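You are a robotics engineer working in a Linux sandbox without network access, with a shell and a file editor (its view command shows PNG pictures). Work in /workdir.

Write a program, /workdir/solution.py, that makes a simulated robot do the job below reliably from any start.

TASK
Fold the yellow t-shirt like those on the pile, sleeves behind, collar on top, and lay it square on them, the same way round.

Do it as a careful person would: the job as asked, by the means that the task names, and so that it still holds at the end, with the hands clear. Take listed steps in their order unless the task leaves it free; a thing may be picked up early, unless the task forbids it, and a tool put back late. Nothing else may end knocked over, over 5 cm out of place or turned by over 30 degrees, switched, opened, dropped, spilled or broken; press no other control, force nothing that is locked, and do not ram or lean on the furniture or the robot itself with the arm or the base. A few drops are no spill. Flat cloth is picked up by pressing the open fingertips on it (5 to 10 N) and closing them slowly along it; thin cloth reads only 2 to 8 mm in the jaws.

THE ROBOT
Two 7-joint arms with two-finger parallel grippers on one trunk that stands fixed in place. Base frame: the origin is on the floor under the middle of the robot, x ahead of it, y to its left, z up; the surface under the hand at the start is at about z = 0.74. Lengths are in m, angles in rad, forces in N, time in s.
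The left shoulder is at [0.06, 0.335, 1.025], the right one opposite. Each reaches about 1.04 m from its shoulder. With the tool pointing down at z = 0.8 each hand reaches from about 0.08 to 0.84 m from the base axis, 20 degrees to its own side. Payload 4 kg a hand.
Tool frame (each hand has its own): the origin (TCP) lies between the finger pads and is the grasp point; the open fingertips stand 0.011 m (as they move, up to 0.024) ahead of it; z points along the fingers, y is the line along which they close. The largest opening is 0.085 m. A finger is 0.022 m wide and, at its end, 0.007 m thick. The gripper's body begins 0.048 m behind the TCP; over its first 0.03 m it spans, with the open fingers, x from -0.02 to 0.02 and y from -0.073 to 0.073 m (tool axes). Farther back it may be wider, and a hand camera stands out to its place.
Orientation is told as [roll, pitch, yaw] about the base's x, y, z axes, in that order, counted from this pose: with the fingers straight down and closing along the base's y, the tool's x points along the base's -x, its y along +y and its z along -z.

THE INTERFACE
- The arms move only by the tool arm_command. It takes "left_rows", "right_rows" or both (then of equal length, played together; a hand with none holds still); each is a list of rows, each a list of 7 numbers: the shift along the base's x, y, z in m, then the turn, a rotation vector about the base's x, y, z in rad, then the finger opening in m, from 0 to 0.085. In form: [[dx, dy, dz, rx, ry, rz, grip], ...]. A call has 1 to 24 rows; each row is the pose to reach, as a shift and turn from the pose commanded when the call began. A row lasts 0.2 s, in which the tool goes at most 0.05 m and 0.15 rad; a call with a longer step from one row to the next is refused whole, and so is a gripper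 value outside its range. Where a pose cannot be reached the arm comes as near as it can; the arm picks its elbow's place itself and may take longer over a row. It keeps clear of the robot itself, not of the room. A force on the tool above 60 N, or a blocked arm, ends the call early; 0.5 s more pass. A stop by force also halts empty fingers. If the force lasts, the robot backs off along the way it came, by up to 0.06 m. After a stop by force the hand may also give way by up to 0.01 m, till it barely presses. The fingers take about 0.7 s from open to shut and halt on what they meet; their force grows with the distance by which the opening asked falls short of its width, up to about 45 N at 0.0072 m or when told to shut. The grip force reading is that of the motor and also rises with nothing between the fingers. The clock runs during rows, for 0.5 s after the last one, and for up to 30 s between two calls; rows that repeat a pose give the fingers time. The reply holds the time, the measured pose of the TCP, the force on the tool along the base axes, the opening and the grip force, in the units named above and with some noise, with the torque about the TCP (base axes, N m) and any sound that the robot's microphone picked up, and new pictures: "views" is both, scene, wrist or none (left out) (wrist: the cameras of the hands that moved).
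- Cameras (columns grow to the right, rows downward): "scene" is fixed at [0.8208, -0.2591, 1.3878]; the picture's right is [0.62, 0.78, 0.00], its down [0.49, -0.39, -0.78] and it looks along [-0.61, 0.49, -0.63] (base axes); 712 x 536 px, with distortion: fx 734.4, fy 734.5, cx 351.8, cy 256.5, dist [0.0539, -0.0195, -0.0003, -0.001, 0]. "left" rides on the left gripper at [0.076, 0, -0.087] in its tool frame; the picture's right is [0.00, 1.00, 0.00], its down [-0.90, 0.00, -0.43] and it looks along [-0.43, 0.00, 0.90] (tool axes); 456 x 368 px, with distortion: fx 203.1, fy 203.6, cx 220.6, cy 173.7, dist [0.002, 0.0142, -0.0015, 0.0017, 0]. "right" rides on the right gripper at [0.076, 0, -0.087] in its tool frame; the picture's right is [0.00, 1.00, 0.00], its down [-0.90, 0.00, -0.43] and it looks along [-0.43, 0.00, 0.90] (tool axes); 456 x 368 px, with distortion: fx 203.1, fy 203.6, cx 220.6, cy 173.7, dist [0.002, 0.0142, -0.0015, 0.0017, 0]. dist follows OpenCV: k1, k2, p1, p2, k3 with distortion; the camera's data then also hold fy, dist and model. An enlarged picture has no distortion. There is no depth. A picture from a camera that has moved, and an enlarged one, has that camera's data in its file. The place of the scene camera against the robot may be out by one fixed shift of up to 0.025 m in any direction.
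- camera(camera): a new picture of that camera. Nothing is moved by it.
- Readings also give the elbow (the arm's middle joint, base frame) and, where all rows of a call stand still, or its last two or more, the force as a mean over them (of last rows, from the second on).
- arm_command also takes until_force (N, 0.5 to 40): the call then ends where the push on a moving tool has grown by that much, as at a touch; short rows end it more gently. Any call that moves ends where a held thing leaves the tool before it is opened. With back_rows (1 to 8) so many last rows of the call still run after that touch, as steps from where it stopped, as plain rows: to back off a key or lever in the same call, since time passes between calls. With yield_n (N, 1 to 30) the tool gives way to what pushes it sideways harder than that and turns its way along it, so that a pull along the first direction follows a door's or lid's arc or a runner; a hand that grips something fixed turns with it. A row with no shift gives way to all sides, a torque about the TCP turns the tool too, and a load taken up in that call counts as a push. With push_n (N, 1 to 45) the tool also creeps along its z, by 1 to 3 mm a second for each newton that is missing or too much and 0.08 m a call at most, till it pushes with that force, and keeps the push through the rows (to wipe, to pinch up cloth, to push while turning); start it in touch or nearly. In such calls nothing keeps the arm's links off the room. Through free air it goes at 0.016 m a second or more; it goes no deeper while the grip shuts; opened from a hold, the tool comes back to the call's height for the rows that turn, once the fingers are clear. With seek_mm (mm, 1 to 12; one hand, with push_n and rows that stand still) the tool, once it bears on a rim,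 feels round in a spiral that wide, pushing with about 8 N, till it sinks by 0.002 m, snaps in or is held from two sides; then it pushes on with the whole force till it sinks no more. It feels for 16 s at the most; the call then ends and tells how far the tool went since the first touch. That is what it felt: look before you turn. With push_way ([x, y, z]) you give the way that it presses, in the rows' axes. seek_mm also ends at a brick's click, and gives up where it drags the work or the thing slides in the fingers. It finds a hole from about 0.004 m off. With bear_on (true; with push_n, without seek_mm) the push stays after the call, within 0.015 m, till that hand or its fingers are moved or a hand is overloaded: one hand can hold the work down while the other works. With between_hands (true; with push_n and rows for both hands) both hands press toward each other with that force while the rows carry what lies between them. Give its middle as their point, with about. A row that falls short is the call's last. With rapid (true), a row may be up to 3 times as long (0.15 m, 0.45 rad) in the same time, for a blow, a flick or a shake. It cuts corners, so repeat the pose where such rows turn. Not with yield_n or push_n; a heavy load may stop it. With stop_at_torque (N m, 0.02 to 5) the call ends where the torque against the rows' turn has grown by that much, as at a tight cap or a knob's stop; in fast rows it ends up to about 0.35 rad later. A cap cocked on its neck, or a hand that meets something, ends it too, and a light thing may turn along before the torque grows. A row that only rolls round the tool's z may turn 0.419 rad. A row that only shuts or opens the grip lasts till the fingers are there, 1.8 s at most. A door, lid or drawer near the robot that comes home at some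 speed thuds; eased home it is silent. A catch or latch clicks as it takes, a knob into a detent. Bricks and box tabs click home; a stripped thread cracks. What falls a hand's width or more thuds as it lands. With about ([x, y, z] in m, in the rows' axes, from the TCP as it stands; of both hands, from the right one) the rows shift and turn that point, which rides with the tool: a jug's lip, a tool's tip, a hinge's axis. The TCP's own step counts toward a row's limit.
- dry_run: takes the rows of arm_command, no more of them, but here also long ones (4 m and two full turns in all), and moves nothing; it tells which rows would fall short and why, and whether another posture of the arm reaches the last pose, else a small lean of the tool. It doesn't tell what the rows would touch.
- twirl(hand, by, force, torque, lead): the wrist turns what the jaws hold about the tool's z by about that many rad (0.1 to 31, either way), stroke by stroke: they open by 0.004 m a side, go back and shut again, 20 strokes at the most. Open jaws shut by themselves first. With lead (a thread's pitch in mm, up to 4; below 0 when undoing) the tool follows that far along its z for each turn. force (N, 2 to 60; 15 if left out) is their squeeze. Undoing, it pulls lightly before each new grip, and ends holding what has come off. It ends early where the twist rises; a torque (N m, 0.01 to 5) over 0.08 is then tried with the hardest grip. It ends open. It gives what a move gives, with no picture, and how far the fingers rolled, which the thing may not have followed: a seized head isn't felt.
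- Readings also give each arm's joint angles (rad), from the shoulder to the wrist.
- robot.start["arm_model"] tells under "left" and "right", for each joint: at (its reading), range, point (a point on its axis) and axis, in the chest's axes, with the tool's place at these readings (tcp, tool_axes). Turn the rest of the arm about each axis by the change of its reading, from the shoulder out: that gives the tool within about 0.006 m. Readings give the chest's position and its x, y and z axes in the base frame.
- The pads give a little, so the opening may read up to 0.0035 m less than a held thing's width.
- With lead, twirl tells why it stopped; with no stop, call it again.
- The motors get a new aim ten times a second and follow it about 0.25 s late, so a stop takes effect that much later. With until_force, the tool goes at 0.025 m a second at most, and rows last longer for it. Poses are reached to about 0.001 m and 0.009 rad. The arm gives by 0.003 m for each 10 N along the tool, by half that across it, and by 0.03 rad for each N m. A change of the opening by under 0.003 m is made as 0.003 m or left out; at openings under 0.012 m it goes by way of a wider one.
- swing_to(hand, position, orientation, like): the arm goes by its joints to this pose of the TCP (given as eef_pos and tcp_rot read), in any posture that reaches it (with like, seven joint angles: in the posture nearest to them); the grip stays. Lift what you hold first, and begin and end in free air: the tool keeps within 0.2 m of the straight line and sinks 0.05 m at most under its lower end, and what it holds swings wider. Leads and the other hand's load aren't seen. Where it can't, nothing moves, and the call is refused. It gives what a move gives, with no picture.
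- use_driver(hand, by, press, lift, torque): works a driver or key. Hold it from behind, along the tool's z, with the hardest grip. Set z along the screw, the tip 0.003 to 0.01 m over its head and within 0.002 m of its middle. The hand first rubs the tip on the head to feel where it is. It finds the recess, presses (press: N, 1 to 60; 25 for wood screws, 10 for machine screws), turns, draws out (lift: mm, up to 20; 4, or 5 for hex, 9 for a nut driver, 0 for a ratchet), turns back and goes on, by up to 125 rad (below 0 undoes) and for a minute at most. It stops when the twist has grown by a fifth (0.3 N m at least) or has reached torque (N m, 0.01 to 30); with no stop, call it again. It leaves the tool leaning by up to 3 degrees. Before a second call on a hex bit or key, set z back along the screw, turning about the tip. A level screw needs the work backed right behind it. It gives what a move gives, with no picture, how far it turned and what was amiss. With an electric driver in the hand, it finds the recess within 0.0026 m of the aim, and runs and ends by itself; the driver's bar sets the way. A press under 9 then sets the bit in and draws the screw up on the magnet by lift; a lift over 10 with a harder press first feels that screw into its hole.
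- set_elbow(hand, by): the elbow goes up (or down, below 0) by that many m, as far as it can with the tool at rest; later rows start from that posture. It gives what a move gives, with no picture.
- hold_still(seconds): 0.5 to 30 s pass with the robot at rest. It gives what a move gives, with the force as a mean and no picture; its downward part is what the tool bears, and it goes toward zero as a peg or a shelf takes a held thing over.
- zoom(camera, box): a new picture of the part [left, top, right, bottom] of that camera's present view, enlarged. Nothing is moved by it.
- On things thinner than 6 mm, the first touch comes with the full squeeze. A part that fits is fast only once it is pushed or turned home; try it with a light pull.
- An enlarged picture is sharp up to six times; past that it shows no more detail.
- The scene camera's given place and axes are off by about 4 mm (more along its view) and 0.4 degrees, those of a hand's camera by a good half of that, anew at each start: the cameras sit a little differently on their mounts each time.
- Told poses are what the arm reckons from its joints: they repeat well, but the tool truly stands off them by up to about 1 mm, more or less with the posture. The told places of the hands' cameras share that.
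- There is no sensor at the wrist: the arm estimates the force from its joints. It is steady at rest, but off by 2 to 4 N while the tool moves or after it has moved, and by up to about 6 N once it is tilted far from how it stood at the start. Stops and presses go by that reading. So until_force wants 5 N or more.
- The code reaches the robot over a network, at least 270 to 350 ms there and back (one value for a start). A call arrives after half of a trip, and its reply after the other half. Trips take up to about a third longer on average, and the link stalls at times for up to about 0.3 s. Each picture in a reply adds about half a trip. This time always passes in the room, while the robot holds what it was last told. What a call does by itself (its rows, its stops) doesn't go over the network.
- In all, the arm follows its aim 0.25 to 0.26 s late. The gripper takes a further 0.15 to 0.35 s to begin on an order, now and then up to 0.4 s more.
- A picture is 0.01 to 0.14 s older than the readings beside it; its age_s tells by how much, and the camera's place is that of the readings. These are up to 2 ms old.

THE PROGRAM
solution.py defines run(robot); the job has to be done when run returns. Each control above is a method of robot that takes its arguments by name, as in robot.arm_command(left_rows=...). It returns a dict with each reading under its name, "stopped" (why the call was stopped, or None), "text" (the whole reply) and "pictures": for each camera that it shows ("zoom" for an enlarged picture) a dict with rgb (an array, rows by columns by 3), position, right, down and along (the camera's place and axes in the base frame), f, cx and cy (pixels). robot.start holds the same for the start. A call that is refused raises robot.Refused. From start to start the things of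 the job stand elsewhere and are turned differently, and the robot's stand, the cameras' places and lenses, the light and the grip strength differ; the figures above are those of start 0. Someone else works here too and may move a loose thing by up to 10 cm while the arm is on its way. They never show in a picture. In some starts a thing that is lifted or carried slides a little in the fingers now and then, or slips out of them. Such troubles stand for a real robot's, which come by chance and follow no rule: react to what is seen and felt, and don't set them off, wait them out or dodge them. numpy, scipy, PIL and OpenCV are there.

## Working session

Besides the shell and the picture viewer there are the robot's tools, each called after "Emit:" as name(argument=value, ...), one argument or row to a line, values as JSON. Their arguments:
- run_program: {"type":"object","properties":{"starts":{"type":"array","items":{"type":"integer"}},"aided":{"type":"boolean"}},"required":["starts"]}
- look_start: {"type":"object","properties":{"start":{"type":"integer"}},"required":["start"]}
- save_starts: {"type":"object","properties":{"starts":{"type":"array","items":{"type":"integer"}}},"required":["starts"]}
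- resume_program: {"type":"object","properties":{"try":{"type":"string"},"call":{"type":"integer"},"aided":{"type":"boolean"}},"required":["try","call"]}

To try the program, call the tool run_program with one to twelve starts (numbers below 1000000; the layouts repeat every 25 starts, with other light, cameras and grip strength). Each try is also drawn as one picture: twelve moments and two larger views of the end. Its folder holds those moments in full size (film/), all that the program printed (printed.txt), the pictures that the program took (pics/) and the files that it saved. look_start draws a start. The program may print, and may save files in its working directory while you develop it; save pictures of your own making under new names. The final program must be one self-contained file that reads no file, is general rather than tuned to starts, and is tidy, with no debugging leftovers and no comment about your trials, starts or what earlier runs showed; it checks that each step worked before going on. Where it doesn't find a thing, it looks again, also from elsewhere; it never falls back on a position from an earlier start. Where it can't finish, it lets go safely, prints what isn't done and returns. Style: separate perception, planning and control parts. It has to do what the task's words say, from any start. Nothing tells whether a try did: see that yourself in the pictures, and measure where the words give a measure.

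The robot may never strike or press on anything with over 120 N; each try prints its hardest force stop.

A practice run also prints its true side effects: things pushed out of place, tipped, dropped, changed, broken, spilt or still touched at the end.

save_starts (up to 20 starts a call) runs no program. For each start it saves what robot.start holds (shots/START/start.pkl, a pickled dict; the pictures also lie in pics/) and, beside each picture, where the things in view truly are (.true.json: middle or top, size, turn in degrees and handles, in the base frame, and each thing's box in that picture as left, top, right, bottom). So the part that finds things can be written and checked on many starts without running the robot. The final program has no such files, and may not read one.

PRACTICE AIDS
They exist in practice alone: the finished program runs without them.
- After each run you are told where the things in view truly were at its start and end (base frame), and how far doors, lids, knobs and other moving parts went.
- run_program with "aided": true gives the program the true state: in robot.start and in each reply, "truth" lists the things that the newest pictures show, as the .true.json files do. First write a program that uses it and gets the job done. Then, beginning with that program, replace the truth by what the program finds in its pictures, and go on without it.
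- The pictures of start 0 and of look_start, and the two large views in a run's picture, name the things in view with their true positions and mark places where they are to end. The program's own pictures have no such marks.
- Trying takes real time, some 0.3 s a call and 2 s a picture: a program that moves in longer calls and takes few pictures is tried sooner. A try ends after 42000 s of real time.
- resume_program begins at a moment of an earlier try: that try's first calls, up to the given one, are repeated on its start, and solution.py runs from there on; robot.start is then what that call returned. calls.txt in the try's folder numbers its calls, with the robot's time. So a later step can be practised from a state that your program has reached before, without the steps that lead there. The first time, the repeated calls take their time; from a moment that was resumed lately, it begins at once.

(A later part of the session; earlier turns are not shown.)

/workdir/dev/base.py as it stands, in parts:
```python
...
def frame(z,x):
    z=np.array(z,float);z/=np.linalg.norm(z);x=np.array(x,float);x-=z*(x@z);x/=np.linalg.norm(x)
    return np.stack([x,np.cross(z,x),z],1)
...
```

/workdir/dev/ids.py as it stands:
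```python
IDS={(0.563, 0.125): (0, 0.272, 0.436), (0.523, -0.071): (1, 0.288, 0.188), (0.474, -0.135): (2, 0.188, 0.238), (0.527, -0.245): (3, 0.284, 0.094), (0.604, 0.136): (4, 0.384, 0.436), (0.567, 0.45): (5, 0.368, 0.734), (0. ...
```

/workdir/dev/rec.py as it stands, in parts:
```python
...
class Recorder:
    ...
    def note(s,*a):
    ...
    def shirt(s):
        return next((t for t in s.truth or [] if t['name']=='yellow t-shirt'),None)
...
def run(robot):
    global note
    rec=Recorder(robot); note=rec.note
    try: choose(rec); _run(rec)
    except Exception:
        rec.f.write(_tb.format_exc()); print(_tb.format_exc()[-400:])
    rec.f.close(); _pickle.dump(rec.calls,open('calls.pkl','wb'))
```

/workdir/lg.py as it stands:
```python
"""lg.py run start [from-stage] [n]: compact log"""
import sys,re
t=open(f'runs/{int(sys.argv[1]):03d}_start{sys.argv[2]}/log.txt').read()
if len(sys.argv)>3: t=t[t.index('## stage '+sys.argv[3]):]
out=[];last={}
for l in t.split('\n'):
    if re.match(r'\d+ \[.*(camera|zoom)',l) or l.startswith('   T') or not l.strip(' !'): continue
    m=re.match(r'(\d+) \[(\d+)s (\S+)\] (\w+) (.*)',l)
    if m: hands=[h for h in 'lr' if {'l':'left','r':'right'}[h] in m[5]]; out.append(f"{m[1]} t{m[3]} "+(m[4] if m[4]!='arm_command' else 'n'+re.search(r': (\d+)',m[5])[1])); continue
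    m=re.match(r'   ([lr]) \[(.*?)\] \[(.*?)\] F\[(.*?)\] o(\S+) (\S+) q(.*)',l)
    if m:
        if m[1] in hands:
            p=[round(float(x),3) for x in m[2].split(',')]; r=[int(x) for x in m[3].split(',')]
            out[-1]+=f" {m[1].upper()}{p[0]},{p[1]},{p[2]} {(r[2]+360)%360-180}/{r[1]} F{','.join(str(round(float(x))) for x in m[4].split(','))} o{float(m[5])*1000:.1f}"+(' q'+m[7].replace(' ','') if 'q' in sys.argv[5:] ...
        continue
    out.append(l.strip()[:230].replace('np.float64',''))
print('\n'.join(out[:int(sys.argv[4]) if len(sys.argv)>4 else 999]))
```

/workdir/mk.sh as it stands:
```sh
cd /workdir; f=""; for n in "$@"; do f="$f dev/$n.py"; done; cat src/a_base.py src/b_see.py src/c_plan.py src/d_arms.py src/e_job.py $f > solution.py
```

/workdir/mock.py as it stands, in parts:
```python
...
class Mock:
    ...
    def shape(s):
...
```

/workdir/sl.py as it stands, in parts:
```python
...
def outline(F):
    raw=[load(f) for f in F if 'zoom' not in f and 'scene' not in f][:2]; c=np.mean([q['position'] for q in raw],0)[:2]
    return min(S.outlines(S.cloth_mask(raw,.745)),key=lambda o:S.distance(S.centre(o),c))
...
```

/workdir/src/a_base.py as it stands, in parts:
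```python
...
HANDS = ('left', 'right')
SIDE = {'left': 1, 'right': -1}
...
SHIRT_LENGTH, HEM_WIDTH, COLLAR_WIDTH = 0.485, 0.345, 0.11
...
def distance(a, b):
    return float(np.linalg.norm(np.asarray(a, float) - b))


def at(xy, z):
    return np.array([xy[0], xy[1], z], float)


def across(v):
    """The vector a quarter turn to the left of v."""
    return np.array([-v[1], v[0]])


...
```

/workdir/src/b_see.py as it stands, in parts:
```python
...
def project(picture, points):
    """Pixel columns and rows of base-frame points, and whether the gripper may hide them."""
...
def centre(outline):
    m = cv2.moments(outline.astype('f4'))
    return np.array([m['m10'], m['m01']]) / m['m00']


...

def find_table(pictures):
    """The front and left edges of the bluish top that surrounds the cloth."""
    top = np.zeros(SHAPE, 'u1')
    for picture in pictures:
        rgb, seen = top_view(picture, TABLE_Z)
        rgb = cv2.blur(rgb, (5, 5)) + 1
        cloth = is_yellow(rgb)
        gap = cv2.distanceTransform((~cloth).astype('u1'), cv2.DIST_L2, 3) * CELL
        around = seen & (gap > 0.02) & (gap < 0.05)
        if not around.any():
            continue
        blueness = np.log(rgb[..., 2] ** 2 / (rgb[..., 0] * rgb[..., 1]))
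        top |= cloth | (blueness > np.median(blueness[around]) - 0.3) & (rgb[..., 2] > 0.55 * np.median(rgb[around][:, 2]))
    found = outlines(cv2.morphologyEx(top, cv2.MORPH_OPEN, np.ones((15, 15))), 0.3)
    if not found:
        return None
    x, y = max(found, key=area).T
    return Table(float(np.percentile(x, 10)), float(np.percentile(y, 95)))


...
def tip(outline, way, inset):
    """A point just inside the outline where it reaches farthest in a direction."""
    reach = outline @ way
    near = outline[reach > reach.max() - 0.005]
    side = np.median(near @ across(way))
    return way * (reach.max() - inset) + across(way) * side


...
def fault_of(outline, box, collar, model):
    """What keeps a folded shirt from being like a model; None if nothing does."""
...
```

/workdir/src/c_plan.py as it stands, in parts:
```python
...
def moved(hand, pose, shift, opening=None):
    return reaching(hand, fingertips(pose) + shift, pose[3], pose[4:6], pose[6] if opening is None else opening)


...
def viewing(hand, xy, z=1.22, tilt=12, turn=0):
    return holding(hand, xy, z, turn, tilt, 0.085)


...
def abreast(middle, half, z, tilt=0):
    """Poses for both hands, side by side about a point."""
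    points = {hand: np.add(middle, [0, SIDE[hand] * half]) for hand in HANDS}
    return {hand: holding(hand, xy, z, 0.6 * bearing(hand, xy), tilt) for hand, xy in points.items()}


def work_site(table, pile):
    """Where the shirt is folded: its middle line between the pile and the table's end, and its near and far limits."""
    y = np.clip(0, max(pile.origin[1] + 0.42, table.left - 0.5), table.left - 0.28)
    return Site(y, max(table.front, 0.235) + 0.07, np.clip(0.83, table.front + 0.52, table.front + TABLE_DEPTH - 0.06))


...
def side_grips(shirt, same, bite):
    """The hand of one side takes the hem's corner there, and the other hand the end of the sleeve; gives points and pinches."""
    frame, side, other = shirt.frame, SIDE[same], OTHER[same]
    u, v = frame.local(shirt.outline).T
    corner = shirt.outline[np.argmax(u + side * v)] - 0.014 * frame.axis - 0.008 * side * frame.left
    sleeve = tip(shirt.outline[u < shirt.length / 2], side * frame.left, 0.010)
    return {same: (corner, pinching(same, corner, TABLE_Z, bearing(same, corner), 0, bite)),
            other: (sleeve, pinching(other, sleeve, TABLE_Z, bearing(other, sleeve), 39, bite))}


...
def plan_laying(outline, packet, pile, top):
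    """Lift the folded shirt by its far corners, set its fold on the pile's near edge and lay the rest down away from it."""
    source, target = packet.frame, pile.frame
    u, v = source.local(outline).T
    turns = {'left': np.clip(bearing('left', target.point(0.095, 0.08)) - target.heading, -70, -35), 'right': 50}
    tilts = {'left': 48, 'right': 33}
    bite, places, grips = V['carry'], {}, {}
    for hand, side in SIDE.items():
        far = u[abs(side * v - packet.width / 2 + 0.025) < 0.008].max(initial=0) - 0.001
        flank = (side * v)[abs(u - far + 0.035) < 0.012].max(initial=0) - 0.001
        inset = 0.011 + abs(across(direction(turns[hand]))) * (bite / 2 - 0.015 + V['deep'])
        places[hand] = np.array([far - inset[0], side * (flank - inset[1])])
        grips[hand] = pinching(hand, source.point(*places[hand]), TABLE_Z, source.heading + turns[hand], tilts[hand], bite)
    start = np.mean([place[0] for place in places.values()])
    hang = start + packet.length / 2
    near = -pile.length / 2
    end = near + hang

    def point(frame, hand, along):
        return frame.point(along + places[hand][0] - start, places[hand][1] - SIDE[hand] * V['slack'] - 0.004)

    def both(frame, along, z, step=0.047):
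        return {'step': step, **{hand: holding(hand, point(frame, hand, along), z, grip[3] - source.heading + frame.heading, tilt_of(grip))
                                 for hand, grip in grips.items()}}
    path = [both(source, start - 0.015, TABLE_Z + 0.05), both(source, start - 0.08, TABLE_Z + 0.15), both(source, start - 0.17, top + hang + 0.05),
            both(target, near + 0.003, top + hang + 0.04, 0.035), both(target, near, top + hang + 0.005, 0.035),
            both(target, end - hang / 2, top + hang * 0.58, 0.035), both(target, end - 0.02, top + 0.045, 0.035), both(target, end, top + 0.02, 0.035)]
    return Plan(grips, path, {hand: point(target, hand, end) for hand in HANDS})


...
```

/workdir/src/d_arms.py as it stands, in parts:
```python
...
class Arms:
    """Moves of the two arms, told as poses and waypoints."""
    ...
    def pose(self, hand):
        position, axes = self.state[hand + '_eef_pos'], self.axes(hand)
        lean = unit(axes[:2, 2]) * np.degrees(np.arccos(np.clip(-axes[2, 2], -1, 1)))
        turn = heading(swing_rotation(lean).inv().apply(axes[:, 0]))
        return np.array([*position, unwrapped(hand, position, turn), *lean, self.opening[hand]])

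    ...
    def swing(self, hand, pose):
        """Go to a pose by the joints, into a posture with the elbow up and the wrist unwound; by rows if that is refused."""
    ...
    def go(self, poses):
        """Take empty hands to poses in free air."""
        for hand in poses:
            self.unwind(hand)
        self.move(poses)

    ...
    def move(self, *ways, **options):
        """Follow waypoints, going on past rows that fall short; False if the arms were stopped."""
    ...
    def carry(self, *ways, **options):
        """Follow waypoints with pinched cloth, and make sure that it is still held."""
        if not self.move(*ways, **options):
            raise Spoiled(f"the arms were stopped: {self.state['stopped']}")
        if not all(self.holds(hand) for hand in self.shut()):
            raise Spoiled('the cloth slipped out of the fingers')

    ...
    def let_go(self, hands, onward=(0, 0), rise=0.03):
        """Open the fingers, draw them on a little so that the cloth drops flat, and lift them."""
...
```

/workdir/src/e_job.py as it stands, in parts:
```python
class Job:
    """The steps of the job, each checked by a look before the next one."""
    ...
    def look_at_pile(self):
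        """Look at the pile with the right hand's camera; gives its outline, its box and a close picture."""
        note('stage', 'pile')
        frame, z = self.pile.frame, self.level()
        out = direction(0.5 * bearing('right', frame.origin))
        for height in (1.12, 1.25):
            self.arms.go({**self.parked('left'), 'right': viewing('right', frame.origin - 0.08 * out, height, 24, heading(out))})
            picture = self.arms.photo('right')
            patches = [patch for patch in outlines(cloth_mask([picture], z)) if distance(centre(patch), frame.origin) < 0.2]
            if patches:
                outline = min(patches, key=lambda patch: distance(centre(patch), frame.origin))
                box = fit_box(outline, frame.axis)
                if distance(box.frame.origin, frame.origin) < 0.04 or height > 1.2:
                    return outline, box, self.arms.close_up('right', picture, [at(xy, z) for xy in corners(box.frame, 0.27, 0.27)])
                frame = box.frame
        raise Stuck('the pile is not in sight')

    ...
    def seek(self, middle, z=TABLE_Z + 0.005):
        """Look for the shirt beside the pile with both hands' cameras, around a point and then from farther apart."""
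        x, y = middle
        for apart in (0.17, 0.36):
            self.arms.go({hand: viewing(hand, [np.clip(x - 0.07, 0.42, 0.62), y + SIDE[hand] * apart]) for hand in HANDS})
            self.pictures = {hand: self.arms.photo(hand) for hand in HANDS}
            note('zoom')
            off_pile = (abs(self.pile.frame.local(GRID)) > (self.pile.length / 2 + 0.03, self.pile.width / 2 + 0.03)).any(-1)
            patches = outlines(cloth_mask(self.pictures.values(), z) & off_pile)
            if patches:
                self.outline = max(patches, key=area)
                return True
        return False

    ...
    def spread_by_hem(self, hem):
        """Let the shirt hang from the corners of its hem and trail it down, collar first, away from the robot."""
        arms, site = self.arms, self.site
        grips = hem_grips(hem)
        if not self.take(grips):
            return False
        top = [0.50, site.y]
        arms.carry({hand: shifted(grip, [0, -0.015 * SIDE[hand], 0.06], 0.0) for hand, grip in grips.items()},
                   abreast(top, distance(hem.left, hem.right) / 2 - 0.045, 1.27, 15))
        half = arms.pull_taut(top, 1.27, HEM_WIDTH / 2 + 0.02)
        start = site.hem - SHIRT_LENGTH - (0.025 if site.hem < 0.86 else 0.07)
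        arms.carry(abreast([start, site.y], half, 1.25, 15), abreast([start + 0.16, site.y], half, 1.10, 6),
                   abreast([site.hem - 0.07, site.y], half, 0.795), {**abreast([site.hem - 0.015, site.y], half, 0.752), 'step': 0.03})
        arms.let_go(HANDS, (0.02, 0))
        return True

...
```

View /workdir/tmp/b.png

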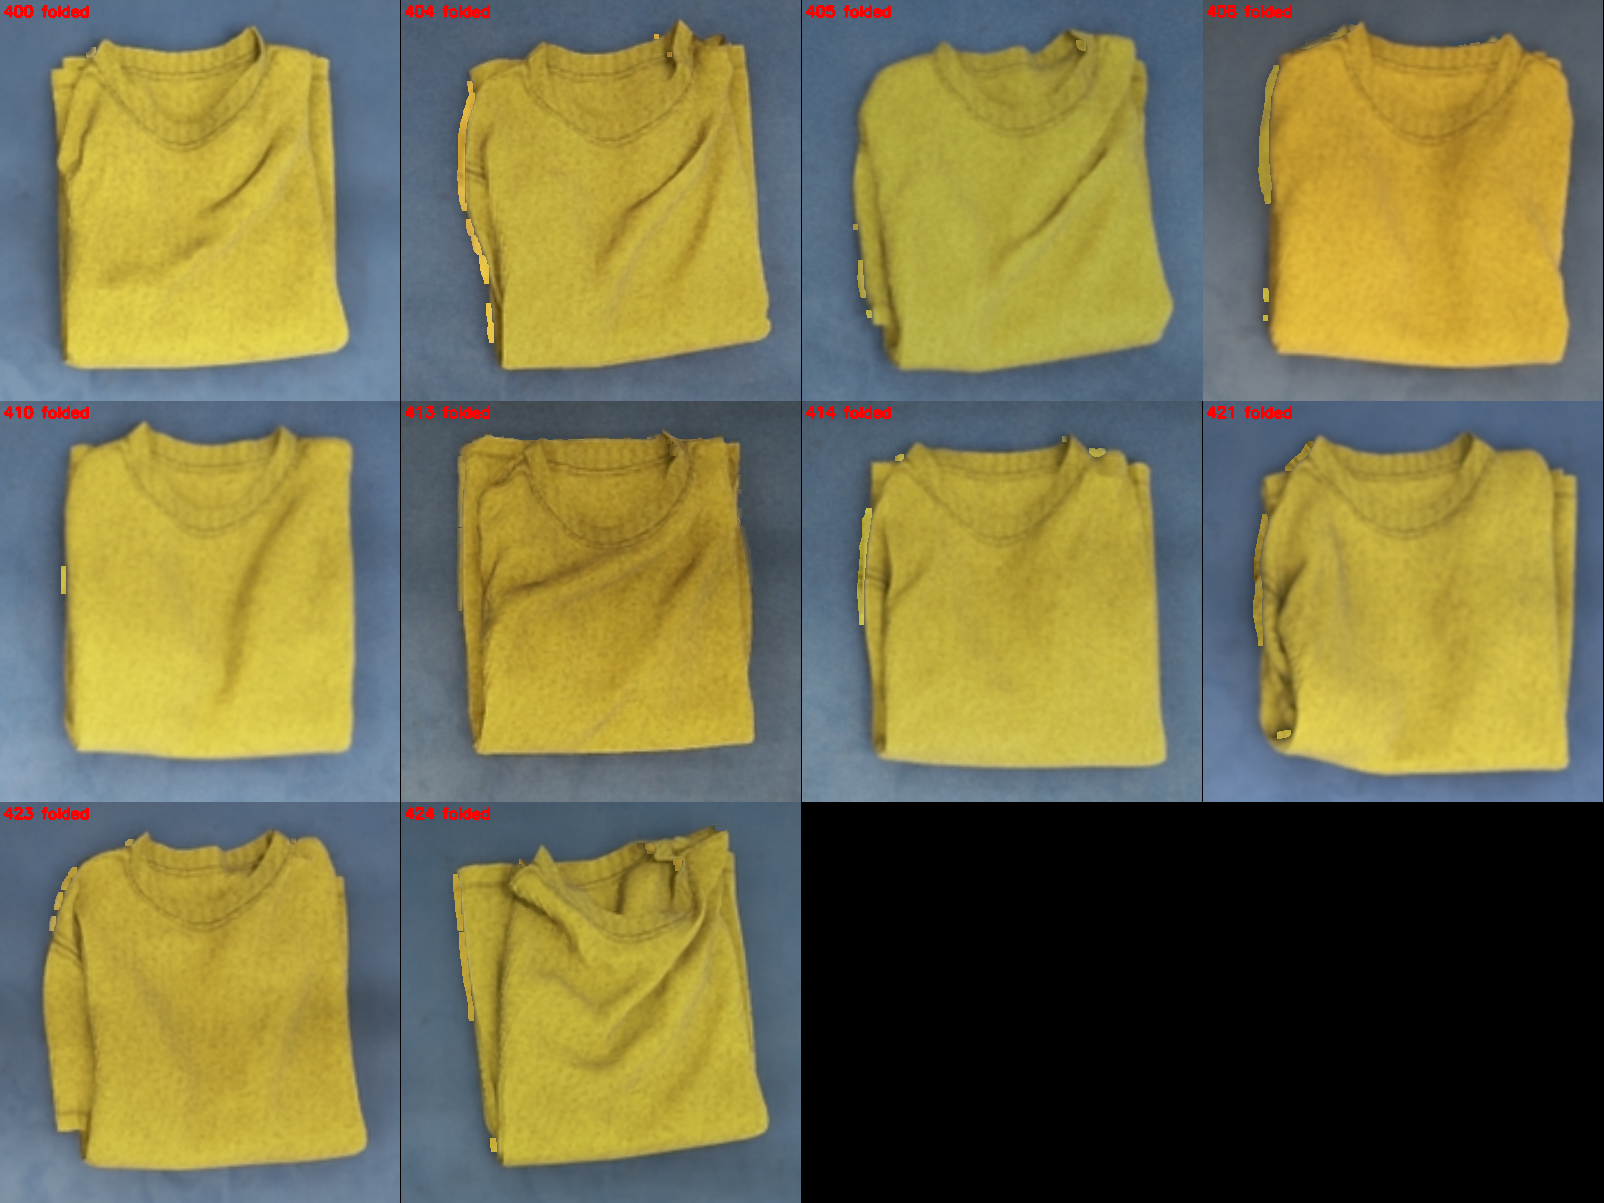

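View /workdir/tmp/a.png

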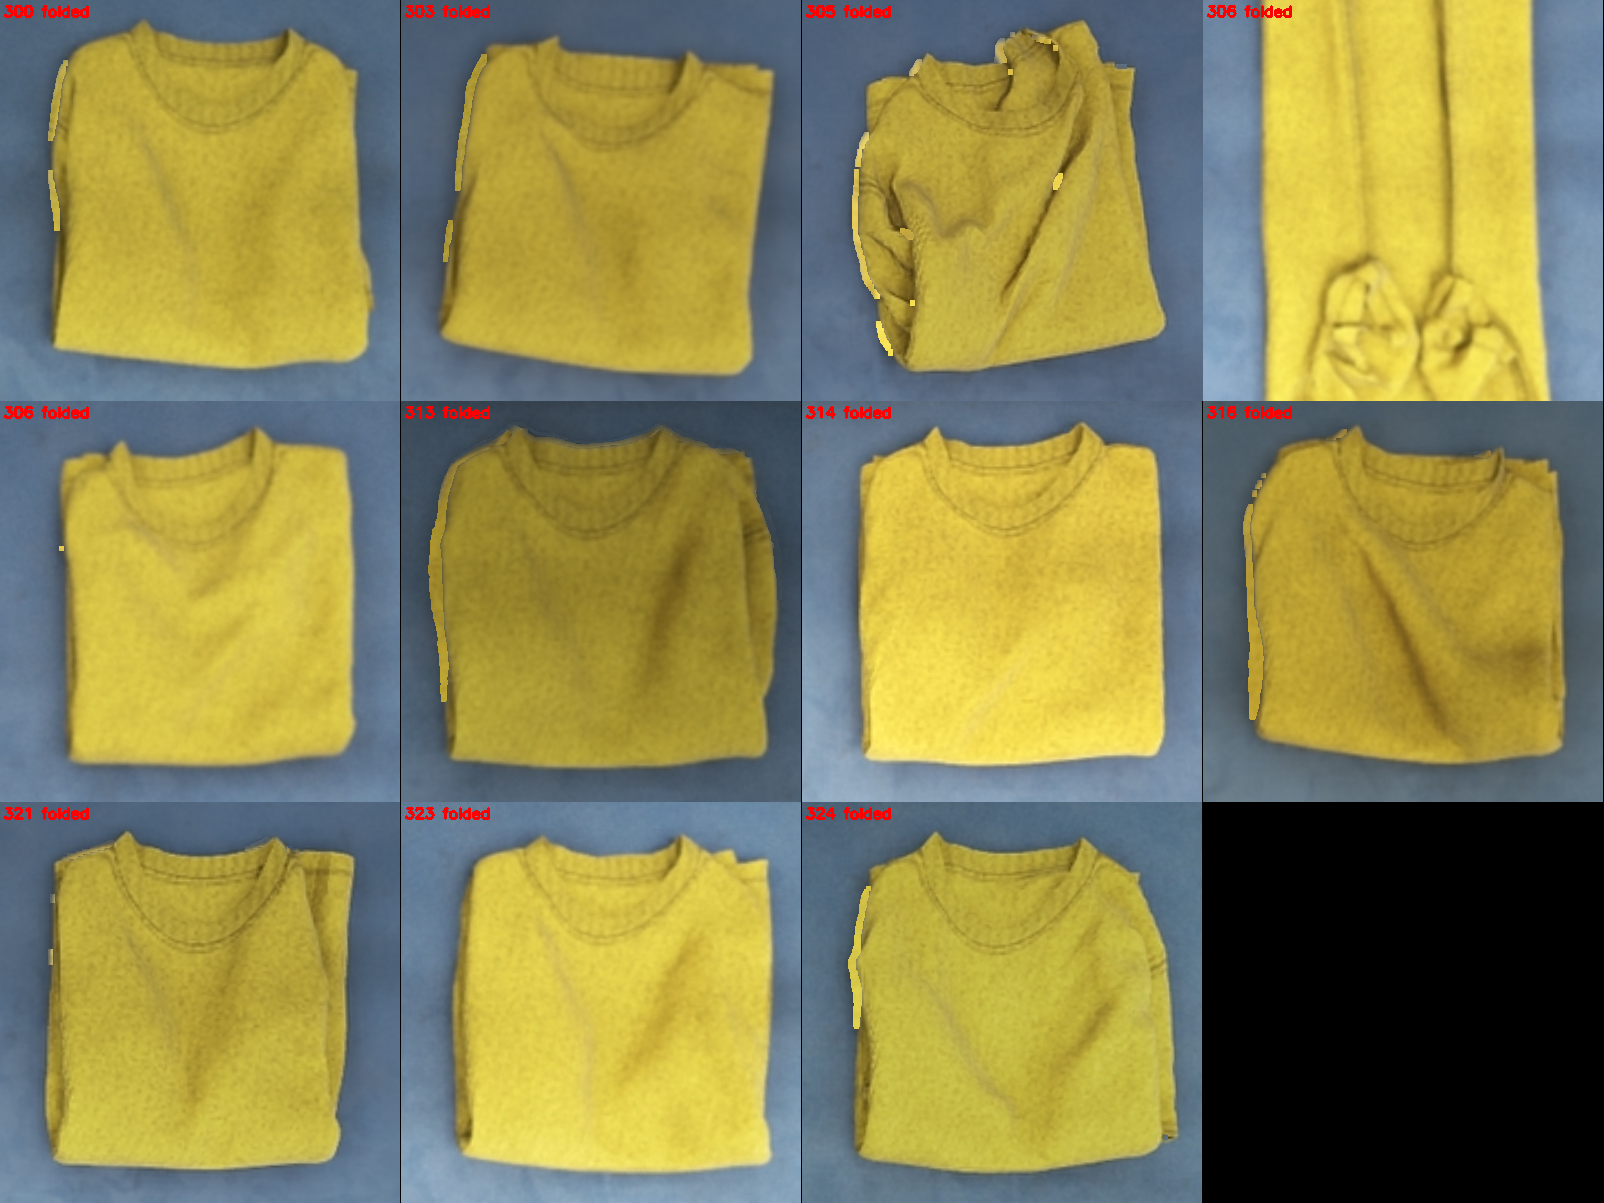

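```bash
cd /workdir; ls old/src_017; grep -n -A22 'def plan_half_fold' old/src_017/c_plan.py; grep -n -A26 'def plan_side_fold' old/src_017/c_plan.py; grep -n -A24 'def fold_in_half' old/src_017/e_job.py; grep -n -A12 'def let_go' old/src_017/d_arms.py; for s in 300 303 305 306 313 314 316 321 323 324; do echo $s; python lg.py 17 $s strip2 30 | grep -E '^(## grips|## press|[0-9]+ t.* n(1|14|15|13|10) L.* R)' | head -6; done
```

```text
a_base.py
b_see.py
c_plan.py
d_arms.py
e_job.py
var.py
168:def plan_half_fold(strip):
169-    """Take the shoulders, with the fingers closing along the strip, and carry them over to the hem."""
170-    frame = strip.frame
171-    u, v = frame.local(strip.outline).T
172-    shoulders = {}
173-    for hand, side in SIDE.items():
174-        off = side * min(0.082, flanks(strip, side)[0] - 0.015)
175-        shoulders[hand] = u[abs(v - off) < 0.004].min() + 0.012, off
176-    grips = {hand: pinching(hand, frame.point(*shoulders[hand]), TABLE_Z, frame.heading + 90 * SIDE[hand]) for hand in HANDS}
177-    start = np.mean([shoulder[0] for shoulder in shoulders.values()])
178-    end = strip.length - start + V['over']
179-    stations = ((start + 0.02, 0.045), (start + 0.09, 0.12), (start + 0.17, 0.165), (end - 0.143, 0.155), (end - 0.048, 0.065), (end, 0.025))
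180-    path = [{hand: holding(hand, frame.point(along, shoulders[hand][1] - 0.003 * SIDE[hand]), TABLE_Z + rise, grip[3], tilt_of(grip))
181-             for hand, grip in grips.items()} for along, rise in stations]
182-    return Plan(grips, path, None)
183-
184-
185-def plan_laying(outline, packet, pile, top):
186-    """Lift the folded shirt by its far corners, set its fold on the pile's near edge and lay the rest down away from it."""
187-    source, target = packet.frame, pile.frame
188-    u, v = source.local(outline).T
189-    turns = {'left': np.clip(bearing('left', target.point(0.095, 0.08)) - target.heading, -70, -35), 'right': 50}
190-    tilts = {'left': 48, 'right': 33}
139:def plan_side_fold(shirt, same, half):
140-    """Fold what stands out on one side over a line half the folded width from the middle."""
141-    frame, side = shirt.frame, SIDE[same]
142-    grips, spots = {}, {}
143-    for hand, (xy, grip) in side_grips(shirt, same).items():
144-        u, v = frame.local(xy)
145-        line = half if hand == same else half + 0.010
146-        if side * v > line + 0.02:
147-            gathered = grip[6] / 4 * abs(direction(grip[3]) @ frame.axis)
148-            grips[hand], spots[hand] = grip, frame.point(u, side * (2 * line + gathered) - v)
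149-    path = []
150-    for share, rise in ((0.08, 0.45), (0.28, 0.9), (0.5, 1.0), (0.72, 0.85), (0.92, 0.3), (1.0, 0.0)):
151-        path.append({'step': 0.04})
152-        for hand, grip in grips.items():
153-            start, end = fingertips(grip), at(spots[hand], TABLE_Z + 0.022)
154-            tips = start + share * (end - start)
155-            path[-1][hand] = holding(hand, tips[:2], tips[2] + rise * max(distance(start, end) / 4, 0.02), grip[3], tilt_of(grip))
156-    return Plan(grips, path, spots)
157-
158-
159-def plan_turning_over(shirt, site):
160-    """Lift a flat shirt by its left side and lay it down toward the right, like a page."""
161-    grips = {hand: grip for hand, (_, grip) in side_grips(shirt, 'left').items()}
162-
163-    def both(y, z):
164-        return {hand: holding(hand, [fingertips(grip)[0], site.y + y], z, grip[3], tilt_of(grip)) for hand, grip in grips.items()}
165-    return Plan(grips, [both(0.16, 0.85), both(0.12, 1.17), both(0.17, 1.15), both(-0.17, 0.80), both(-0.2, 0.765)], None)
264:    def fold_in_half(self, strip):
265-        """Fold the collar end over onto the hem; gives the folded shirt's box."""
266-        for _ in range(3):
267-            plan = plan_half_fold(strip)
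268-            held = self.take(plan.grips)
269-            if held:
270-                self.arms.carry(*plan.path)
271-                self.arms.let_go(HANDS, 0.05 * strip.frame.axis, 0.0)
272-            note('stage', 'folded')
273-            self.look(strip.frame.point(0.7 * strip.length, 0) if held else None, TABLE_Z + 0.01)
274-            if held:
275-                packet = fit_box(self.outline, strip.frame.axis)
276-                fault = fault_of(self.outline, packet, self.collar_at(far_edge(packet), TABLE_Z + 0.015), self.pile)
277-                if fault:
278-                    note('fault', fault)
279-                return packet
280-            strip = measure_shirt(self.outline, strip.frame.axis)
281-        raise Spoiled('the shoulders could not be taken')
282-
283-    # ---- laying on the pile
284-
285-    def slide_pile(self, target, z, near_enough):
286-        """Push the pile along the table, looking after each push, until it is near enough to a target."""
287-        for _ in range(4):
288-            push = distance(target, self.pile.frame.origin) > near_enough and next_push(self.pile, target)
161:    def let_go(self, hands, onward=(0, 0), rise=0.03):
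162-        """Open the fingers, draw them on a little so that the cloth drops flat, and lift them."""
163-        poses = {hand: self.pose(hand) for hand in hands}
164-        drawn = {hand: moved(hand, pose, at(onward, rise), 0.035) for hand, pose in poses.items()}
165-        self.move({hand: shifted(pose, [0, 0, 0.001], 0.035) for hand, pose in poses.items()},
166-                  {**{hand: shifted(pose, [0, 0, 0.003], 0.035) for hand, pose in poses.items()}, 'rows': 4},
167-                  {**drawn, 'step': 0.025 if rise < 0.02 else 0.047},
168-                  {hand: raised(hand, pose, 0.11 - rise) for hand, pose in drawn.items()})
169-
170-    def smooth_open(self, spots, z, opening):
171-        """Set pinched cloth down on a surface at height z and open the fingers along it, which spreads the pinch."""
172-        now = {hand: self.pose(hand) for hand in spots}
173-
300
## grips [0.384, 0.098, 0.763, 89.126, 0.0, 0.0, 0.04] [0.368, -0.065, 0.763, -88.792, 0.0, -0.0, 0.04]
## press {'left': 5.2, 'right': 3.5}
99 t226.4 n1 L0.386,0.098,0.767 89/0 F2,0,9 o2.4 R0.37,-0.064,0.767 -89/0 F1,0,8 o2.4
100 t230.4 n14 L0.802,0.092,0.781 88/-4 F-2,0,0 o2.4 R0.799,-0.072,0.781 -88/-5 F0,1,-1 o2.4
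101 t234.0 n10 L0.849,0.092,0.889 87/-7 F-1,-1,-1 o35.7 R0.845,-0.074,0.888 -86/-8 F1,2,1 o35.3
303
85 t190.5 n10 L0.52,-0.018,1.239 1/20 F0,-2,-1 o85.2 R0.521,-0.36,1.24 0/12 F0,-2,1 o85.2
## grips [0.38, -0.112, 0.763, 75.613, 0.0, 0.0, 0.04] [0.376, -0.276, 0.763, -89.473, 0.0, -0.0, 0.04]
## press {'left': 4.5, 'right': 4.9}
94 t201.1 n1 L0.381,-0.114,0.767 75/-1 F0,-2,7 o2.9 R0.379,-0.276,0.767 -90/0 F3,0,7 o2.3
95 t204.9 n14 L0.793,-0.103,0.779 73/-9 F1,-3,1 o2.3 R0.799,-0.269,0.782 -89/-1 F-2,0,-1 o2.3
96 t207.9 n10 L0.841,-0.102,0.886 72/-11 F-1,-4,0 o35.2 R0.845,-0.27,0.891 -89/-2 F1,-1,0 o35.2
305
306
## grips [0.452, 0.089, 0.763, 85.36, 0.0, 0.0, 0.04] [0.468, -0.051, 0.763, -94.64, -0.0, -0.0, 0.04]
96 t216.2 n13 L0.609,0.164,1.24 0/20 F0,-2,2 o85.1 R0.61,-0.178,1.239 0/18 F-1,0,-2 o85.1
## grips [0.454, 0.083, 0.763, 89.843, 0.0, 0.0, 0.04] [0.442, -0.081, 0.763, -90.157, -0.0, -0.0, 0.04]
## press {'left': 8.9, 'right': 6.6}
105 t231.1 n1 L0.457,0.082,0.769 90/-1 F2,-4,10 o3.2 R0.444,-0.081,0.767 -90/0 F-1,1,6 o2.6
106 t234.8 n14 L0.862,0.083,0.779 88/-8 F0,-2,3 o2.9 R0.863,-0.082,0.782 -88/-8 F-3,-1,-1 o2.6
313
87 t194.1 n10 L0.515,0.132,1.239 0/12 F0,1,2 o85.2 R0.516,-0.208,1.239 0/12 F2,-1,1 o84.8
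## grips [0.362, 0.03, 0.763, 84.684, 0.0, 0.0, 0.04] [0.37, -0.134, 0.763, -87.895, 0.0, -0.0, 0.04]
## press {'left': 3.0, 'right': 6.1}
96 t205.3 n1 L0.363,0.028,0.766 85/0 F2,1,8 o2.0 R0.373,-0.134,0.767 -88/0 F2,0,12 o2.0
97 t209.0 n14 L0.796,0.046,0.783 84/-5 F0,1,2 o2.0 R0.801,-0.117,0.781 -87/-4 F0,1,2 o2.0
98 t212.0 n10 L0.841,0.049,0.889 83/-8 F-2,2,0 o34.8 R0.841,-0.118,0.888 -86/-6 F1,0,0 o34.8
314
## grips [0.374, 0.082, 0.763, 91.085, -0.0, 0.0, 0.04] [0.374, -0.082, 0.763, -88.809, 0.0, -0.0, 0.04]
## press {'left': 4.3, 'right': 5.1}
98 t203.6 n1 L0.376,0.08,0.767 92/0 F1,-2,7 o2.9 R0.378,-0.081,0.767 -89/0 F4,-1,9 o3.2
99 t207.2 n14 L0.795,0.091,0.782 90/-5 F-1,0,2 o2.4 R0.796,-0.074,0.781 -88/-5 F0,0,2 o2.9
100 t210.1 n10 L0.841,0.093,0.889 89/-8 F-1,0,-1 o35.5 R0.842,-0.075,0.888 -87/-8 F-1,-1,-3 o34.8
108 t219.9 n13 L0.416,0.42,1.17 0/12 F0,0,0 o85.2 R0.277,-0.611,1.139 -23/24 F2,0,1 o85.2
316
88 t193.2 n10 L0.542,0.107,1.24 0/14 F1,1,0 o85.2 R0.543,-0.234,1.24 0/12 F2,1,0 o83.2
## grips [0.396, 0.004, 0.763, 85.437, 0.0, 0.0, 0.04] [0.396, -0.16, 0.763, -87.571, 0.0, -0.0, 0.04]
## press {'left': 3.4, 'right': 7.1}
97 t203.4 n1 L0.397,0.003,0.766 86/-1 F-1,0,7 o2.0 R0.398,-0.159,0.768 -87/0 F0,0,11 o2.0
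98 t207.2 n14 L0.818,0.023,0.78 84/-7 F-1,1,0 o2.0 R0.826,-0.14,0.78 -87/-4 F1,0,0 o2.0
99 t210.2 n10 L0.864,0.026,0.888 82/-10 F-1,1,0 o35.2 R0.872,-0.139,0.888 -86/-6 F1,1,1 o34.8
321
## grips [0.368, 0.08, 0.763, 90.408, -0.0, 0.0, 0.04] [0.368, -0.069, 0.763, -89.212, 0.0, -0.0, 0.04]
## press {'left': 6.4, 'right': 7.4}
131 t302.2 n1 L0.368,0.079,0.767 90/0 F1,-1,12 o2.0 R0.371,-0.068,0.768 -89/0 F1,-1,10 o2.0
132 t306.2 n14 L0.804,0.087,0.78 90/-6 F2,1,2 o2.0 R0.803,-0.064,0.779 -88/-6 F-2,0,2 o2.0
133 t309.0 n10 L0.85,0.088,0.888 88/-8 F1,0,1 o35.2 R0.849,-0.064,0.888 -87/-9 F-2,0,2 o35.2
323
324Traceback (most recent call last):
  File "/workdir/lg.py", line 4, in <module>
    if len(sys.argv)>3: t=t[t.index('## stage '+sys.argv[3]):]
                            ~~~~~~~^^^^^^^^^^^^^^^^^^^^^^^^^
ValueError: substring not found
Traceback (most recent call last):
  File "/workdir/lg.py", line 4, in <module>
    if len(sys.argv)>3: t=t[t.index('## stage '+sys.argv[3]):]
                            ~~~~~~~^^^^^^^^^^^^^^^^^^^^^^^^^
ValueError: substring not found
Traceback (most recent call last):
  File "/workdir/lg.py", line 4, in <module>
    if len(sys.argv)>3: t=t[t.index('## stage '+sys.argv[3]):]
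                            ~~~~~~~^^^^^^^^^^^^^^^^^^^^^^^^^
ValueError: substring not found
```

```bash
cd /workdir; for s in 400 404 405 408 410 413 414 421 423 424; do echo $s; python lg.py 19 $s strip2 30 | grep -E '^(## grips|## press|[0-9]+ t.* n(1|14|15|13|10) L.* R)' | head -5; done
```

```text
400
## grips [0.376, 0.09, 0.763, 90.903, -0.0, 0.0, 0.04] [0.374, -0.068, 0.763, -89.097, 0.0, -0.0, 0.04]
## press {'left': 5.8, 'right': 5.5}
98 t212.0 n1 L0.379,0.09,0.768 91/0 F0,0,8 o2.1 R0.376,-0.066,0.768 -89/0 F2,0,10 o2.8
99 t215.7 n14 L0.804,0.098,0.782 90/-6 F-2,1,-1 o2.1 R0.806,-0.062,0.783 -88/-6 F-1,-2,3 o2.8
100 t218.7 n10 L0.85,0.099,0.889 89/-8 F-2,0,0 o35.3 R0.852,-0.062,0.888 -87/-9 F2,-3,0 o34.7
404
## grips [0.448, 0.07, 0.763, 92.724, -0.0, 0.0, 0.04] [0.46, -0.093, 0.763, -87.276, 0.0, -0.0, 0.04]
## press {'left': 1.3, 'right': 8.2}
98 t207.0 n1 L0.449,0.07,0.764 93/0 F2,-1,6 o40.3 R0.462,-0.092,0.765 -88/0 F0,-2,10 o41.2
## press {'left': 6.2, 'right': 10.5}
99 t212.8 n1 L0.451,0.069,0.766 93/0 F3,0,10 o2.3 R0.464,-0.09,0.767 -87/0 F2,0,13 o6.1
405
## grips [0.45, 0.375, 0.763, 89.724, 0.0, 0.0, 0.04] [0.442, 0.211, 0.763, -74.982, 0.0, -0.0, 0.04]
## press {'left': 5.6, 'right': 4.4}
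99 t200.7 n1 L0.453,0.375,0.767 90/0 F1,2,6 o2.0 R0.444,0.213,0.767 -75/0 F2,1,5 o2.8
100 t204.3 n14 L0.867,0.369,0.782 90/1 F0,2,0 o2.0 R0.859,0.201,0.774 -65/-17 F-1,3,0 o2.4
101 t208.1 n10 L0.912,0.369,0.888 90/1 F1,2,-2 o35.2 R0.908,0.199,0.876 -59/-18 F-1,4,-1 o35.6
408
## grips [0.366, 0.088, 0.763, 89.19, 0.0, 0.0, 0.04] [0.36, -0.076, 0.763, -89.227, 0.0, -0.0, 0.04]
## press {'left': 5.2, 'right': 8.5}
99 t209.0 n1 L0.369,0.086,0.766 90/0 F2,2,6 o2.4 R0.361,-0.075,0.767 -89/0 F1,3,8 o2.4
100 t212.9 n14 L0.794,0.082,0.781 89/-5 F0,1,1 o2.4 R0.795,-0.083,0.781 -88/-5 F0,2,-2 o2.4
101 t215.9 n10 L0.841,0.082,0.889 87/-8 F0,0,0 o35.6 R0.841,-0.085,0.889 -87/-8 F-2,3,-2 o35.2
410
87 t191.5 n10 L0.511,0.14,1.239 0/12 F-2,-1,2 o84.8 R0.51,-0.202,1.239 0/12 F-1,0,0 o84.8
## grips [0.368, 0.042, 0.763, 86.378, 0.0, 0.0, 0.04] [0.364, -0.122, 0.763, -88.937, 0.0, -0.0, 0.04]
## press {'left': 4.0, 'right': 4.3}
96 t201.5 n1 L0.369,0.04,0.766 86/0 F1,0,8 o2.4 R0.367,-0.121,0.767 -89/-1 F4,2,6 o2.0
97 t205.1 n14 L0.786,0.049,0.783 85/-5 F0,-1,0 o2.4 R0.789,-0.114,0.782 -89/-4 F0,2,1 o2.0
413
## grips [0.372, 0.045, 0.763, 87.041, 0.0, 0.0, 0.04] [0.374, -0.118, 0.763, -88.948, 0.0, -0.0, 0.04]
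## press {'left': 8.6, 'right': 7.1}
99 t221.7 n1 L0.376,0.043,0.767 87/0 F3,1,10 o1.6 R0.377,-0.117,0.767 -89/0 F4,-1,9 o3.2
100 t225.4 n14 L0.791,0.053,0.781 86/-5 F2,-1,0 o1.6 R0.796,-0.109,0.781 -88/-4 F0,-1,0 o3.2
101 t228.3 n10 L0.837,0.055,0.888 85/-8 F0,-1,-1 o34.8 R0.841,-0.11,0.887 -87/-6 F2,-2,-1 o35.2
414
## grips [0.37, 0.08, 0.763, 90.61, -0.0, 0.0, 0.04] [0.376, -0.083, 0.763, -88.816, 0.0, -0.0, 0.04]
## press {'left': 8.3, 'right': 4.2}
99 t215.7 n1 L0.373,0.079,0.767 91/0 F1,-2,10 o3.1 R0.378,-0.082,0.767 -88/-1 F0,2,11 o3.1
100 t219.4 n14 L0.795,0.09,0.782 90/-5 F-2,0,1 o2.8 R0.799,-0.075,0.782 -88/-5 F0,-1,4 o3.1
101 t223.0 n10 L0.841,0.091,0.888 88/-8 F-1,-1,-1 o34.7 R0.845,-0.075,0.889 -87/-8 F2,0,1 o35.3
421
## grips [0.364, 0.086, 0.763, 90.724, -0.0, 0.0, 0.04] [0.362, -0.074, 0.763, -89.017, 0.0, -0.0, 0.04]
## press {'left': 4.4, 'right': 7.6}
113 t237.7 n1 L0.367,0.085,0.766 91/0 F3,1,6 o4.0 R0.365,-0.072,0.768 -89/0 F0,0,10 o2.4
114 t242.2 n14 L0.793,0.093,0.781 90/-5 F-1,0,0 o3.6 R0.795,-0.066,0.78 -88/-6 F-2,0,-1 o2.0
115 t245.2 n10 L0.841,0.095,0.89 89/-8 F0,1,1 o34.8 R0.843,-0.066,0.888 -87/-9 F-1,0,-2 o35.2
423
## grips [0.38, 0.075, 0.763, 90.884, -0.0, 0.0, 0.04] [0.376, -0.087, 0.763, -88.301, 0.0, -0.0, 0.04]
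## press {'left': 5.0, 'right': 5.9}
98 t211.3 n1 L0.382,0.073,0.766 91/0 F2,0,9 o2.4 R0.379,-0.086,0.768 -88/-1 F2,0,8 o4.0
99 t215.0 n14 L0.802,0.087,0.783 90/-6 F-1,-1,2 o2.4 R0.805,-0.073,0.782 -87/-5 F-1,0,1 o3.5
100 t217.8 n10 L0.847,0.09,0.888 89/-8 F-1,0,-2 o35.6 R0.851,-0.073,0.888 -86/-8 F1,1,-1 o34.8
424
## grips [0.446, 0.071, 0.763, 91.996, -0.0, 0.0, 0.04] [0.452, -0.093, 0.763, -88.004, 0.0, -0.0, 0.04]
## press {'left': 8.3, 'right': 5.4}
98 t204.9 n1 L0.449,0.071,0.768 92/0 F2,-1,9 o2.1 R0.454,-0.093,0.768 -88/0 F1,-2,9 o3.2
99 t208.9 n14 L0.87,0.087,0.777 90/-9 F0,0,2 o1.8 R0.877,-0.078,0.779 -86/-8 F-1,0,1 o3.2
100 t212.0 n10 L0.918,0.089,0.885 88/-12 F-1,-1,0 o34.7 R0.924,-0.078,0.885 -84/-10 F1,1,0 o35.3
```

```bash
cd /workdir; mkdir -p old/src_019; cp src/*.py dev/var.py old/src_019/; python - <<'E'
import re
def sub(f,a,b):
    t=open(f).read(); assert t.count(a)==1,(f,a,t.count(a)); open(f,'w').write(t.replace(a,b))
# site
sub('src/c_plan.py',"max(pile.origin[1] + 0.42, table.left - 0.5)","max(pile.origin[1] + 0.39, table.left - 0.5)")
sub('src/c_plan.py',"np.clip(0.83, table.front + 0.52,","np.clip(0.83, table.front + 0.505,")
# sleeve pinch
sub('src/c_plan.py',"sleeve = tip(shirt.outline[u < shirt.length / 2], side * frame.left, 0.010)","sleeve = tip(shirt.outline[u < V['sleeve']], side * frame.left, 0.010)")
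# half fold
sub('src/c_plan.py',"shoulders[hand] = u[abs(v - off) < 0.004].min() + 0.012, off","shoulders[hand] = u[abs(v - off) < 0.004].min() + V['bite'] / 2 - 0.008, off")
sub('src/c_plan.py',"TABLE_Z, frame.heading + 90 * SIDE[hand]) for hand in HANDS}","TABLE_Z, frame.heading + 90 * SIDE[hand], 0, V['bite']) for hand in HANDS}")
sub('src/c_plan.py',"(end - 0.048, 0.065), (end, 0.025))","(end - 0.048, 0.065), (end, V['sweep'][0]))")
sub('src/c_plan.py',"    near = -pile.length / 2\n","    near = -pile.length / 2 - 0.008\n")
sub('src/d_arms.py',"""        drawn = {hand: moved(hand, pose, at(onward, rise), 0.035) for hand, pose in poses.items()}""",
"""        drawn = {hand: moved(hand, pose, at(onward + SIDE[hand] * spread * across(onward), rise), 0.035) for hand, pose in poses.items()}""")
sub('src/d_arms.py',"def let_go(self, hands, onward=(0, 0), rise=0.03):","def let_go(self, hands, onward=(0, 0), rise=0.03, spread=0.0):")
sub('src/e_job.py',"self.arms.let_go(HANDS, 0.05 * strip.frame.axis, 0.0)","self.arms.let_go(HANDS, V['sweep'][1] * strip.frame.axis, 0.0, V['sweep'][2])")
sub('src/e_job.py',"""        start = site.hem - SHIRT_LENGTH - (0.025 if site.hem < 0.86 else 0.07)
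        arms.carry(abreast([start, site.y], half, 1.25, 15), abreast([start + 0.16, site.y], half, 1.10, 6),
                   abreast([site.hem - 0.07, site.y], half, 0.795), {**abreast([site.hem - 0.015, site.y], half, 0.752), 'step': 0.03})
""","""        start = max(site.hem - SHIRT_LENGTH - 0.16, 0.22)
        neck = site.hem - SHIRT_LENGTH - 0.02
        if V['drag'] == 'early':
            stations = ((start, 1.25), (start + 0.12, 1.16), (neck + 0.22, 1.08), (neck + 0.35, 0.95), (site.hem - 0.07, 0.795))
        else:
            stations = ((start, 1.25), (start + 0.16, 1.10), (start + 0.33, 0.96), (neck + 0.385, 0.91), (site.hem - 0.07, 0.795))
        arms.carry(*(abreast([x, site.y], half, z, np.clip(60 * (z - 1.0), 0, 15)) for x, z in stations),
                   {**abreast([site.hem - 0.015, site.y], half, 0.752), 'step': 0.03})
""")
sub('src/e_job.py',"""        x, y = middle
        for apart in (0.17, 0.36):
            self.arms.go({hand: viewing(hand, [np.clip(x - 0.07, 0.42, 0.62), y + SIDE[hand] * apart]) for hand in HANDS})
""","""        apart = 0.17
        for _ in range(3):
            self.arms.go({hand: viewing(hand, [np.clip(middle[0] - 0.07, 0.42, 0.62), middle[1] + SIDE[hand] * apart]) for hand in HANDS})
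""")
sub('src/e_job.py',"""            if patches:
                self.outline = max(patches, key=area)
                return True
        return False
""","""            apart = 0.17 if patches else apart + 0.12
            if patches:
                self.outline = max(patches, key=area)
                cut = cut_off(self.outline, self.pictures.values(), z)
                note('cut', len(cut))
                if len(cut) < 5:
                    break
                middle = (centre(self.outline) + cut.mean(0)) / 2
        return bool(patches)
""")
sub('src/b_see.py',"def find_table(pictures):",'''def cut_off(outline, pictures, z):
    """The points of an outline that lie at the rim of what some pictures show."""
    points = np.column_stack([outline, np.full(len(outline), z)])
    shown = np.zeros(len(outline), bool)
    for picture in pictures:
        pixels = np.array(project(picture, points)[:2]).T
        shown |= ((pixels > 4) & (pixels < np.array(picture['rgb'].shape[1::-1]) - 5)).all(1)
    return outline[~shown]


def find_table(pictures):''')
E
cat > dev/var.py <<'E'
V={}
BASE=dict(carry=0.05,deep=0.003,slack=0.006,release=(0.010,0.010,0.035,0.04,45))
R1,R2,R3=(0.025,0.042,0.7),(0.031,0.042,0.7),(0.032,0.05,0)
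def P(drag,sleeve,bite,sweep): return dict(drag=drag,sleeve=sleeve,bite=bite,sweep=sweep)
PLAN={0:P('early',.24,.04,R1), 8:P('early',.125,.05,R2), 21:P('late',.24,.05,R1), 23:P('late',.125,.04,R2),
      24:P('early',.24,.05,R3), 5:P('late',.125,.04,R1), 17:P('early',.125,.04,R3), 4:P('late',.24,.04,R2),
      10:P('early',.24,.04,R2), 14:P('late',.125,.05,R3), 3:P('early',.125,.05,R1), 6:P('late',.24,.05,R1)}
TIME_LIMIT=290
def choose(rec):
    sid=IDS[min(IDS,key=lambda k:distance(k,rec.shirt()['centre'][:2]))][0]
    V.clear(); V.update(BASE,**PLAN.get(sid,PLAN[0]))
class End(BaseException): pass
def _end(self,*a): raise End()
Job.hang_out=_end
_check=Job.check
def check(self,outline,box,collar):
    f=fault_of(outline,box,collar,self.pile)
    if f: note('fault',f)
    if self.laid: raise End()
Job.check=check
E
sed -i 's/    except Exception:/    except End: pass\n    except Exception:/' dev/rec.py; cat dev/dry3.py; sh mk.sh ids var rec; python mock.py 0 5 3 24
```

```text
V=dict(carry=0.05,deep=0,slack=0.006)
def choose(rec): pass
def dense(P): return np.vstack([np.linspace(a,b,60) for a,b in zip(P,np.roll(P,-1,0))])
def run(robot):
    sid=IDS[min(IDS,key=lambda k:distance(k,robot.shirt()['centre'][:2]))][0]
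    H={0:-30,1:-20,2:-10,3:0,4:10,5:20,6:29,7:40}[sid]
    A=Arms(robot)
    o=dense(np.array([(.6,.105),(.83,.105),(.83,-.105),(.6,-.105)])[::-1])+[0,-.1]; pk=fit_box(o,(1,0))
    mk=lambda x,y:Box(Frame((x,y),direction(H)),.224,.202,1)
    p=plan_laying(o,pk,mk(.5,-.5),.781)
    for h in HANDS: A.swing(h,viewing(h,[.5,-.1+SIDE[h]*.3]))
    A.move(p.path[2])
    print('H',H)
    for y in np.arange(-.48,-.67,-.03):
        line='%.2f '%y
        for x in np.arange(.36,.6,.025):
            b=mk(x,y)
            if not in_reach(b.frame,.03): line+=' '; continue
            p=plan_laying(o,pk,b,.781)
            W=[{h:(p.path[2][h]+p.path[3][h])/2 for h in HANDS}]+p.path[3:]
            t=robot.dry_run(**{h+'_rows':A.rows(h,[w[h] for w in W]) for h in HANDS})['text']
            line+=('.' if in_reach(b.frame) else ',') if 'every row is in reach' in t else 'M' if 'meet' in t else 'S' if 'stretched' in t else '?'
        print(line)
fl -0.002 0.001; fl -0.000 0.003; packet 0.23 0.208 0.972 0.001 3.0 [0.042, -0.002]; laid [-0.002, -0.001] 0.0 0.005; packet 0.232 0.211 0.972 0.002 3.0 [0.042, 0.0];  clock 178.5
fl -0.002 0.003; fl -0.001 0.004; packet 0.228 0.208 0.976 0.002 3.0 [0.042, -0.002]; laid [-0.002, -0.001] 0.0 0.003; packet 0.231 0.212 0.974 0.001 3.0 [0.044, -0.001];  clock 174.3
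fl -0.003 0.002; fl -0.001 0.002; packet 0.228 0.207 0.968 0.002 3.0 [0.042, 0.0]; laid [-0.002, 0.001] 0.0 0.004; packet 0.232 0.211 0.968 0.002 3.0 [0.043, -0.002];  clock 187.6
fl -0.004 0.002; fl -0.002 0.004; packet 0.228 0.206 0.98 0.002 3.0 [0.042, -0.001]; laid [0.0, -0.001] 0.0 0.001; packet 0.232 0.21 0.985 0.002 3.0 [0.042, 0.0];  clock 189.3
```

```bash
cd /workdir; python - <<'E'
def sub(f,a,b):
    t=open(f).read(); assert t.count(a)==1,(f,a,t.count(a)); open(f,'w').write(t.replace(a,b))
sub('src/e_job.py',"((start, 1.25), (start + 0.12, 1.16), (neck + 0.22, 1.08), (neck + 0.35, 0.95), (site.hem - 0.07, 0.795))","((start, 1.25), (start + 0.21, 1.08), (neck + 0.30, 1.02), (site.hem - 0.07, 0.795))")
sub('src/e_job.py',"(neck + 0.385, 0.91)","(neck + 0.40, 0.91)")
E
cat > dev/dry4.py <<'E'
V={}
def choose(rec): pass
def run(robot):
    sid=IDS[min(IDS,key=lambda k:distance(k,robot.shirt()['centre'][:2]))][0]
    y,start={0:(0,.22),1:(-.09,.22),2:(-.19,.22),3:(.25,.245),4:(0,.19),5:(-.19,.19),6:(-.14,.25),7:(.15,.22)}[sid]
    A=Arms(robot)
    for h in HANDS[::-1]: A.swing(h,viewing(h,[.5,y+SIDE[h]*.25]))
    A.move(abreast([.5,y],.16,1.27,15))
    print(y,start)
    for x,z in ((start,1.25),(start+.21,1.08),(.625,1.02)):
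        w=abreast([x,y],.16,z,np.clip(60*(z-1),0,15)); t=A.state['clock']; A.move(w)
        print(round(A.state['clock']-t,1),*[(round(distance(A.pose(h)[:3],w[h][:3]),3),np.round(w[h][4:6]).tolist(),np.round(A.state[h+'_joint angles'],1).tolist()) for h in HANDS])
E
sh mk.sh ids dry4 rec
```

```text
(no output)
```

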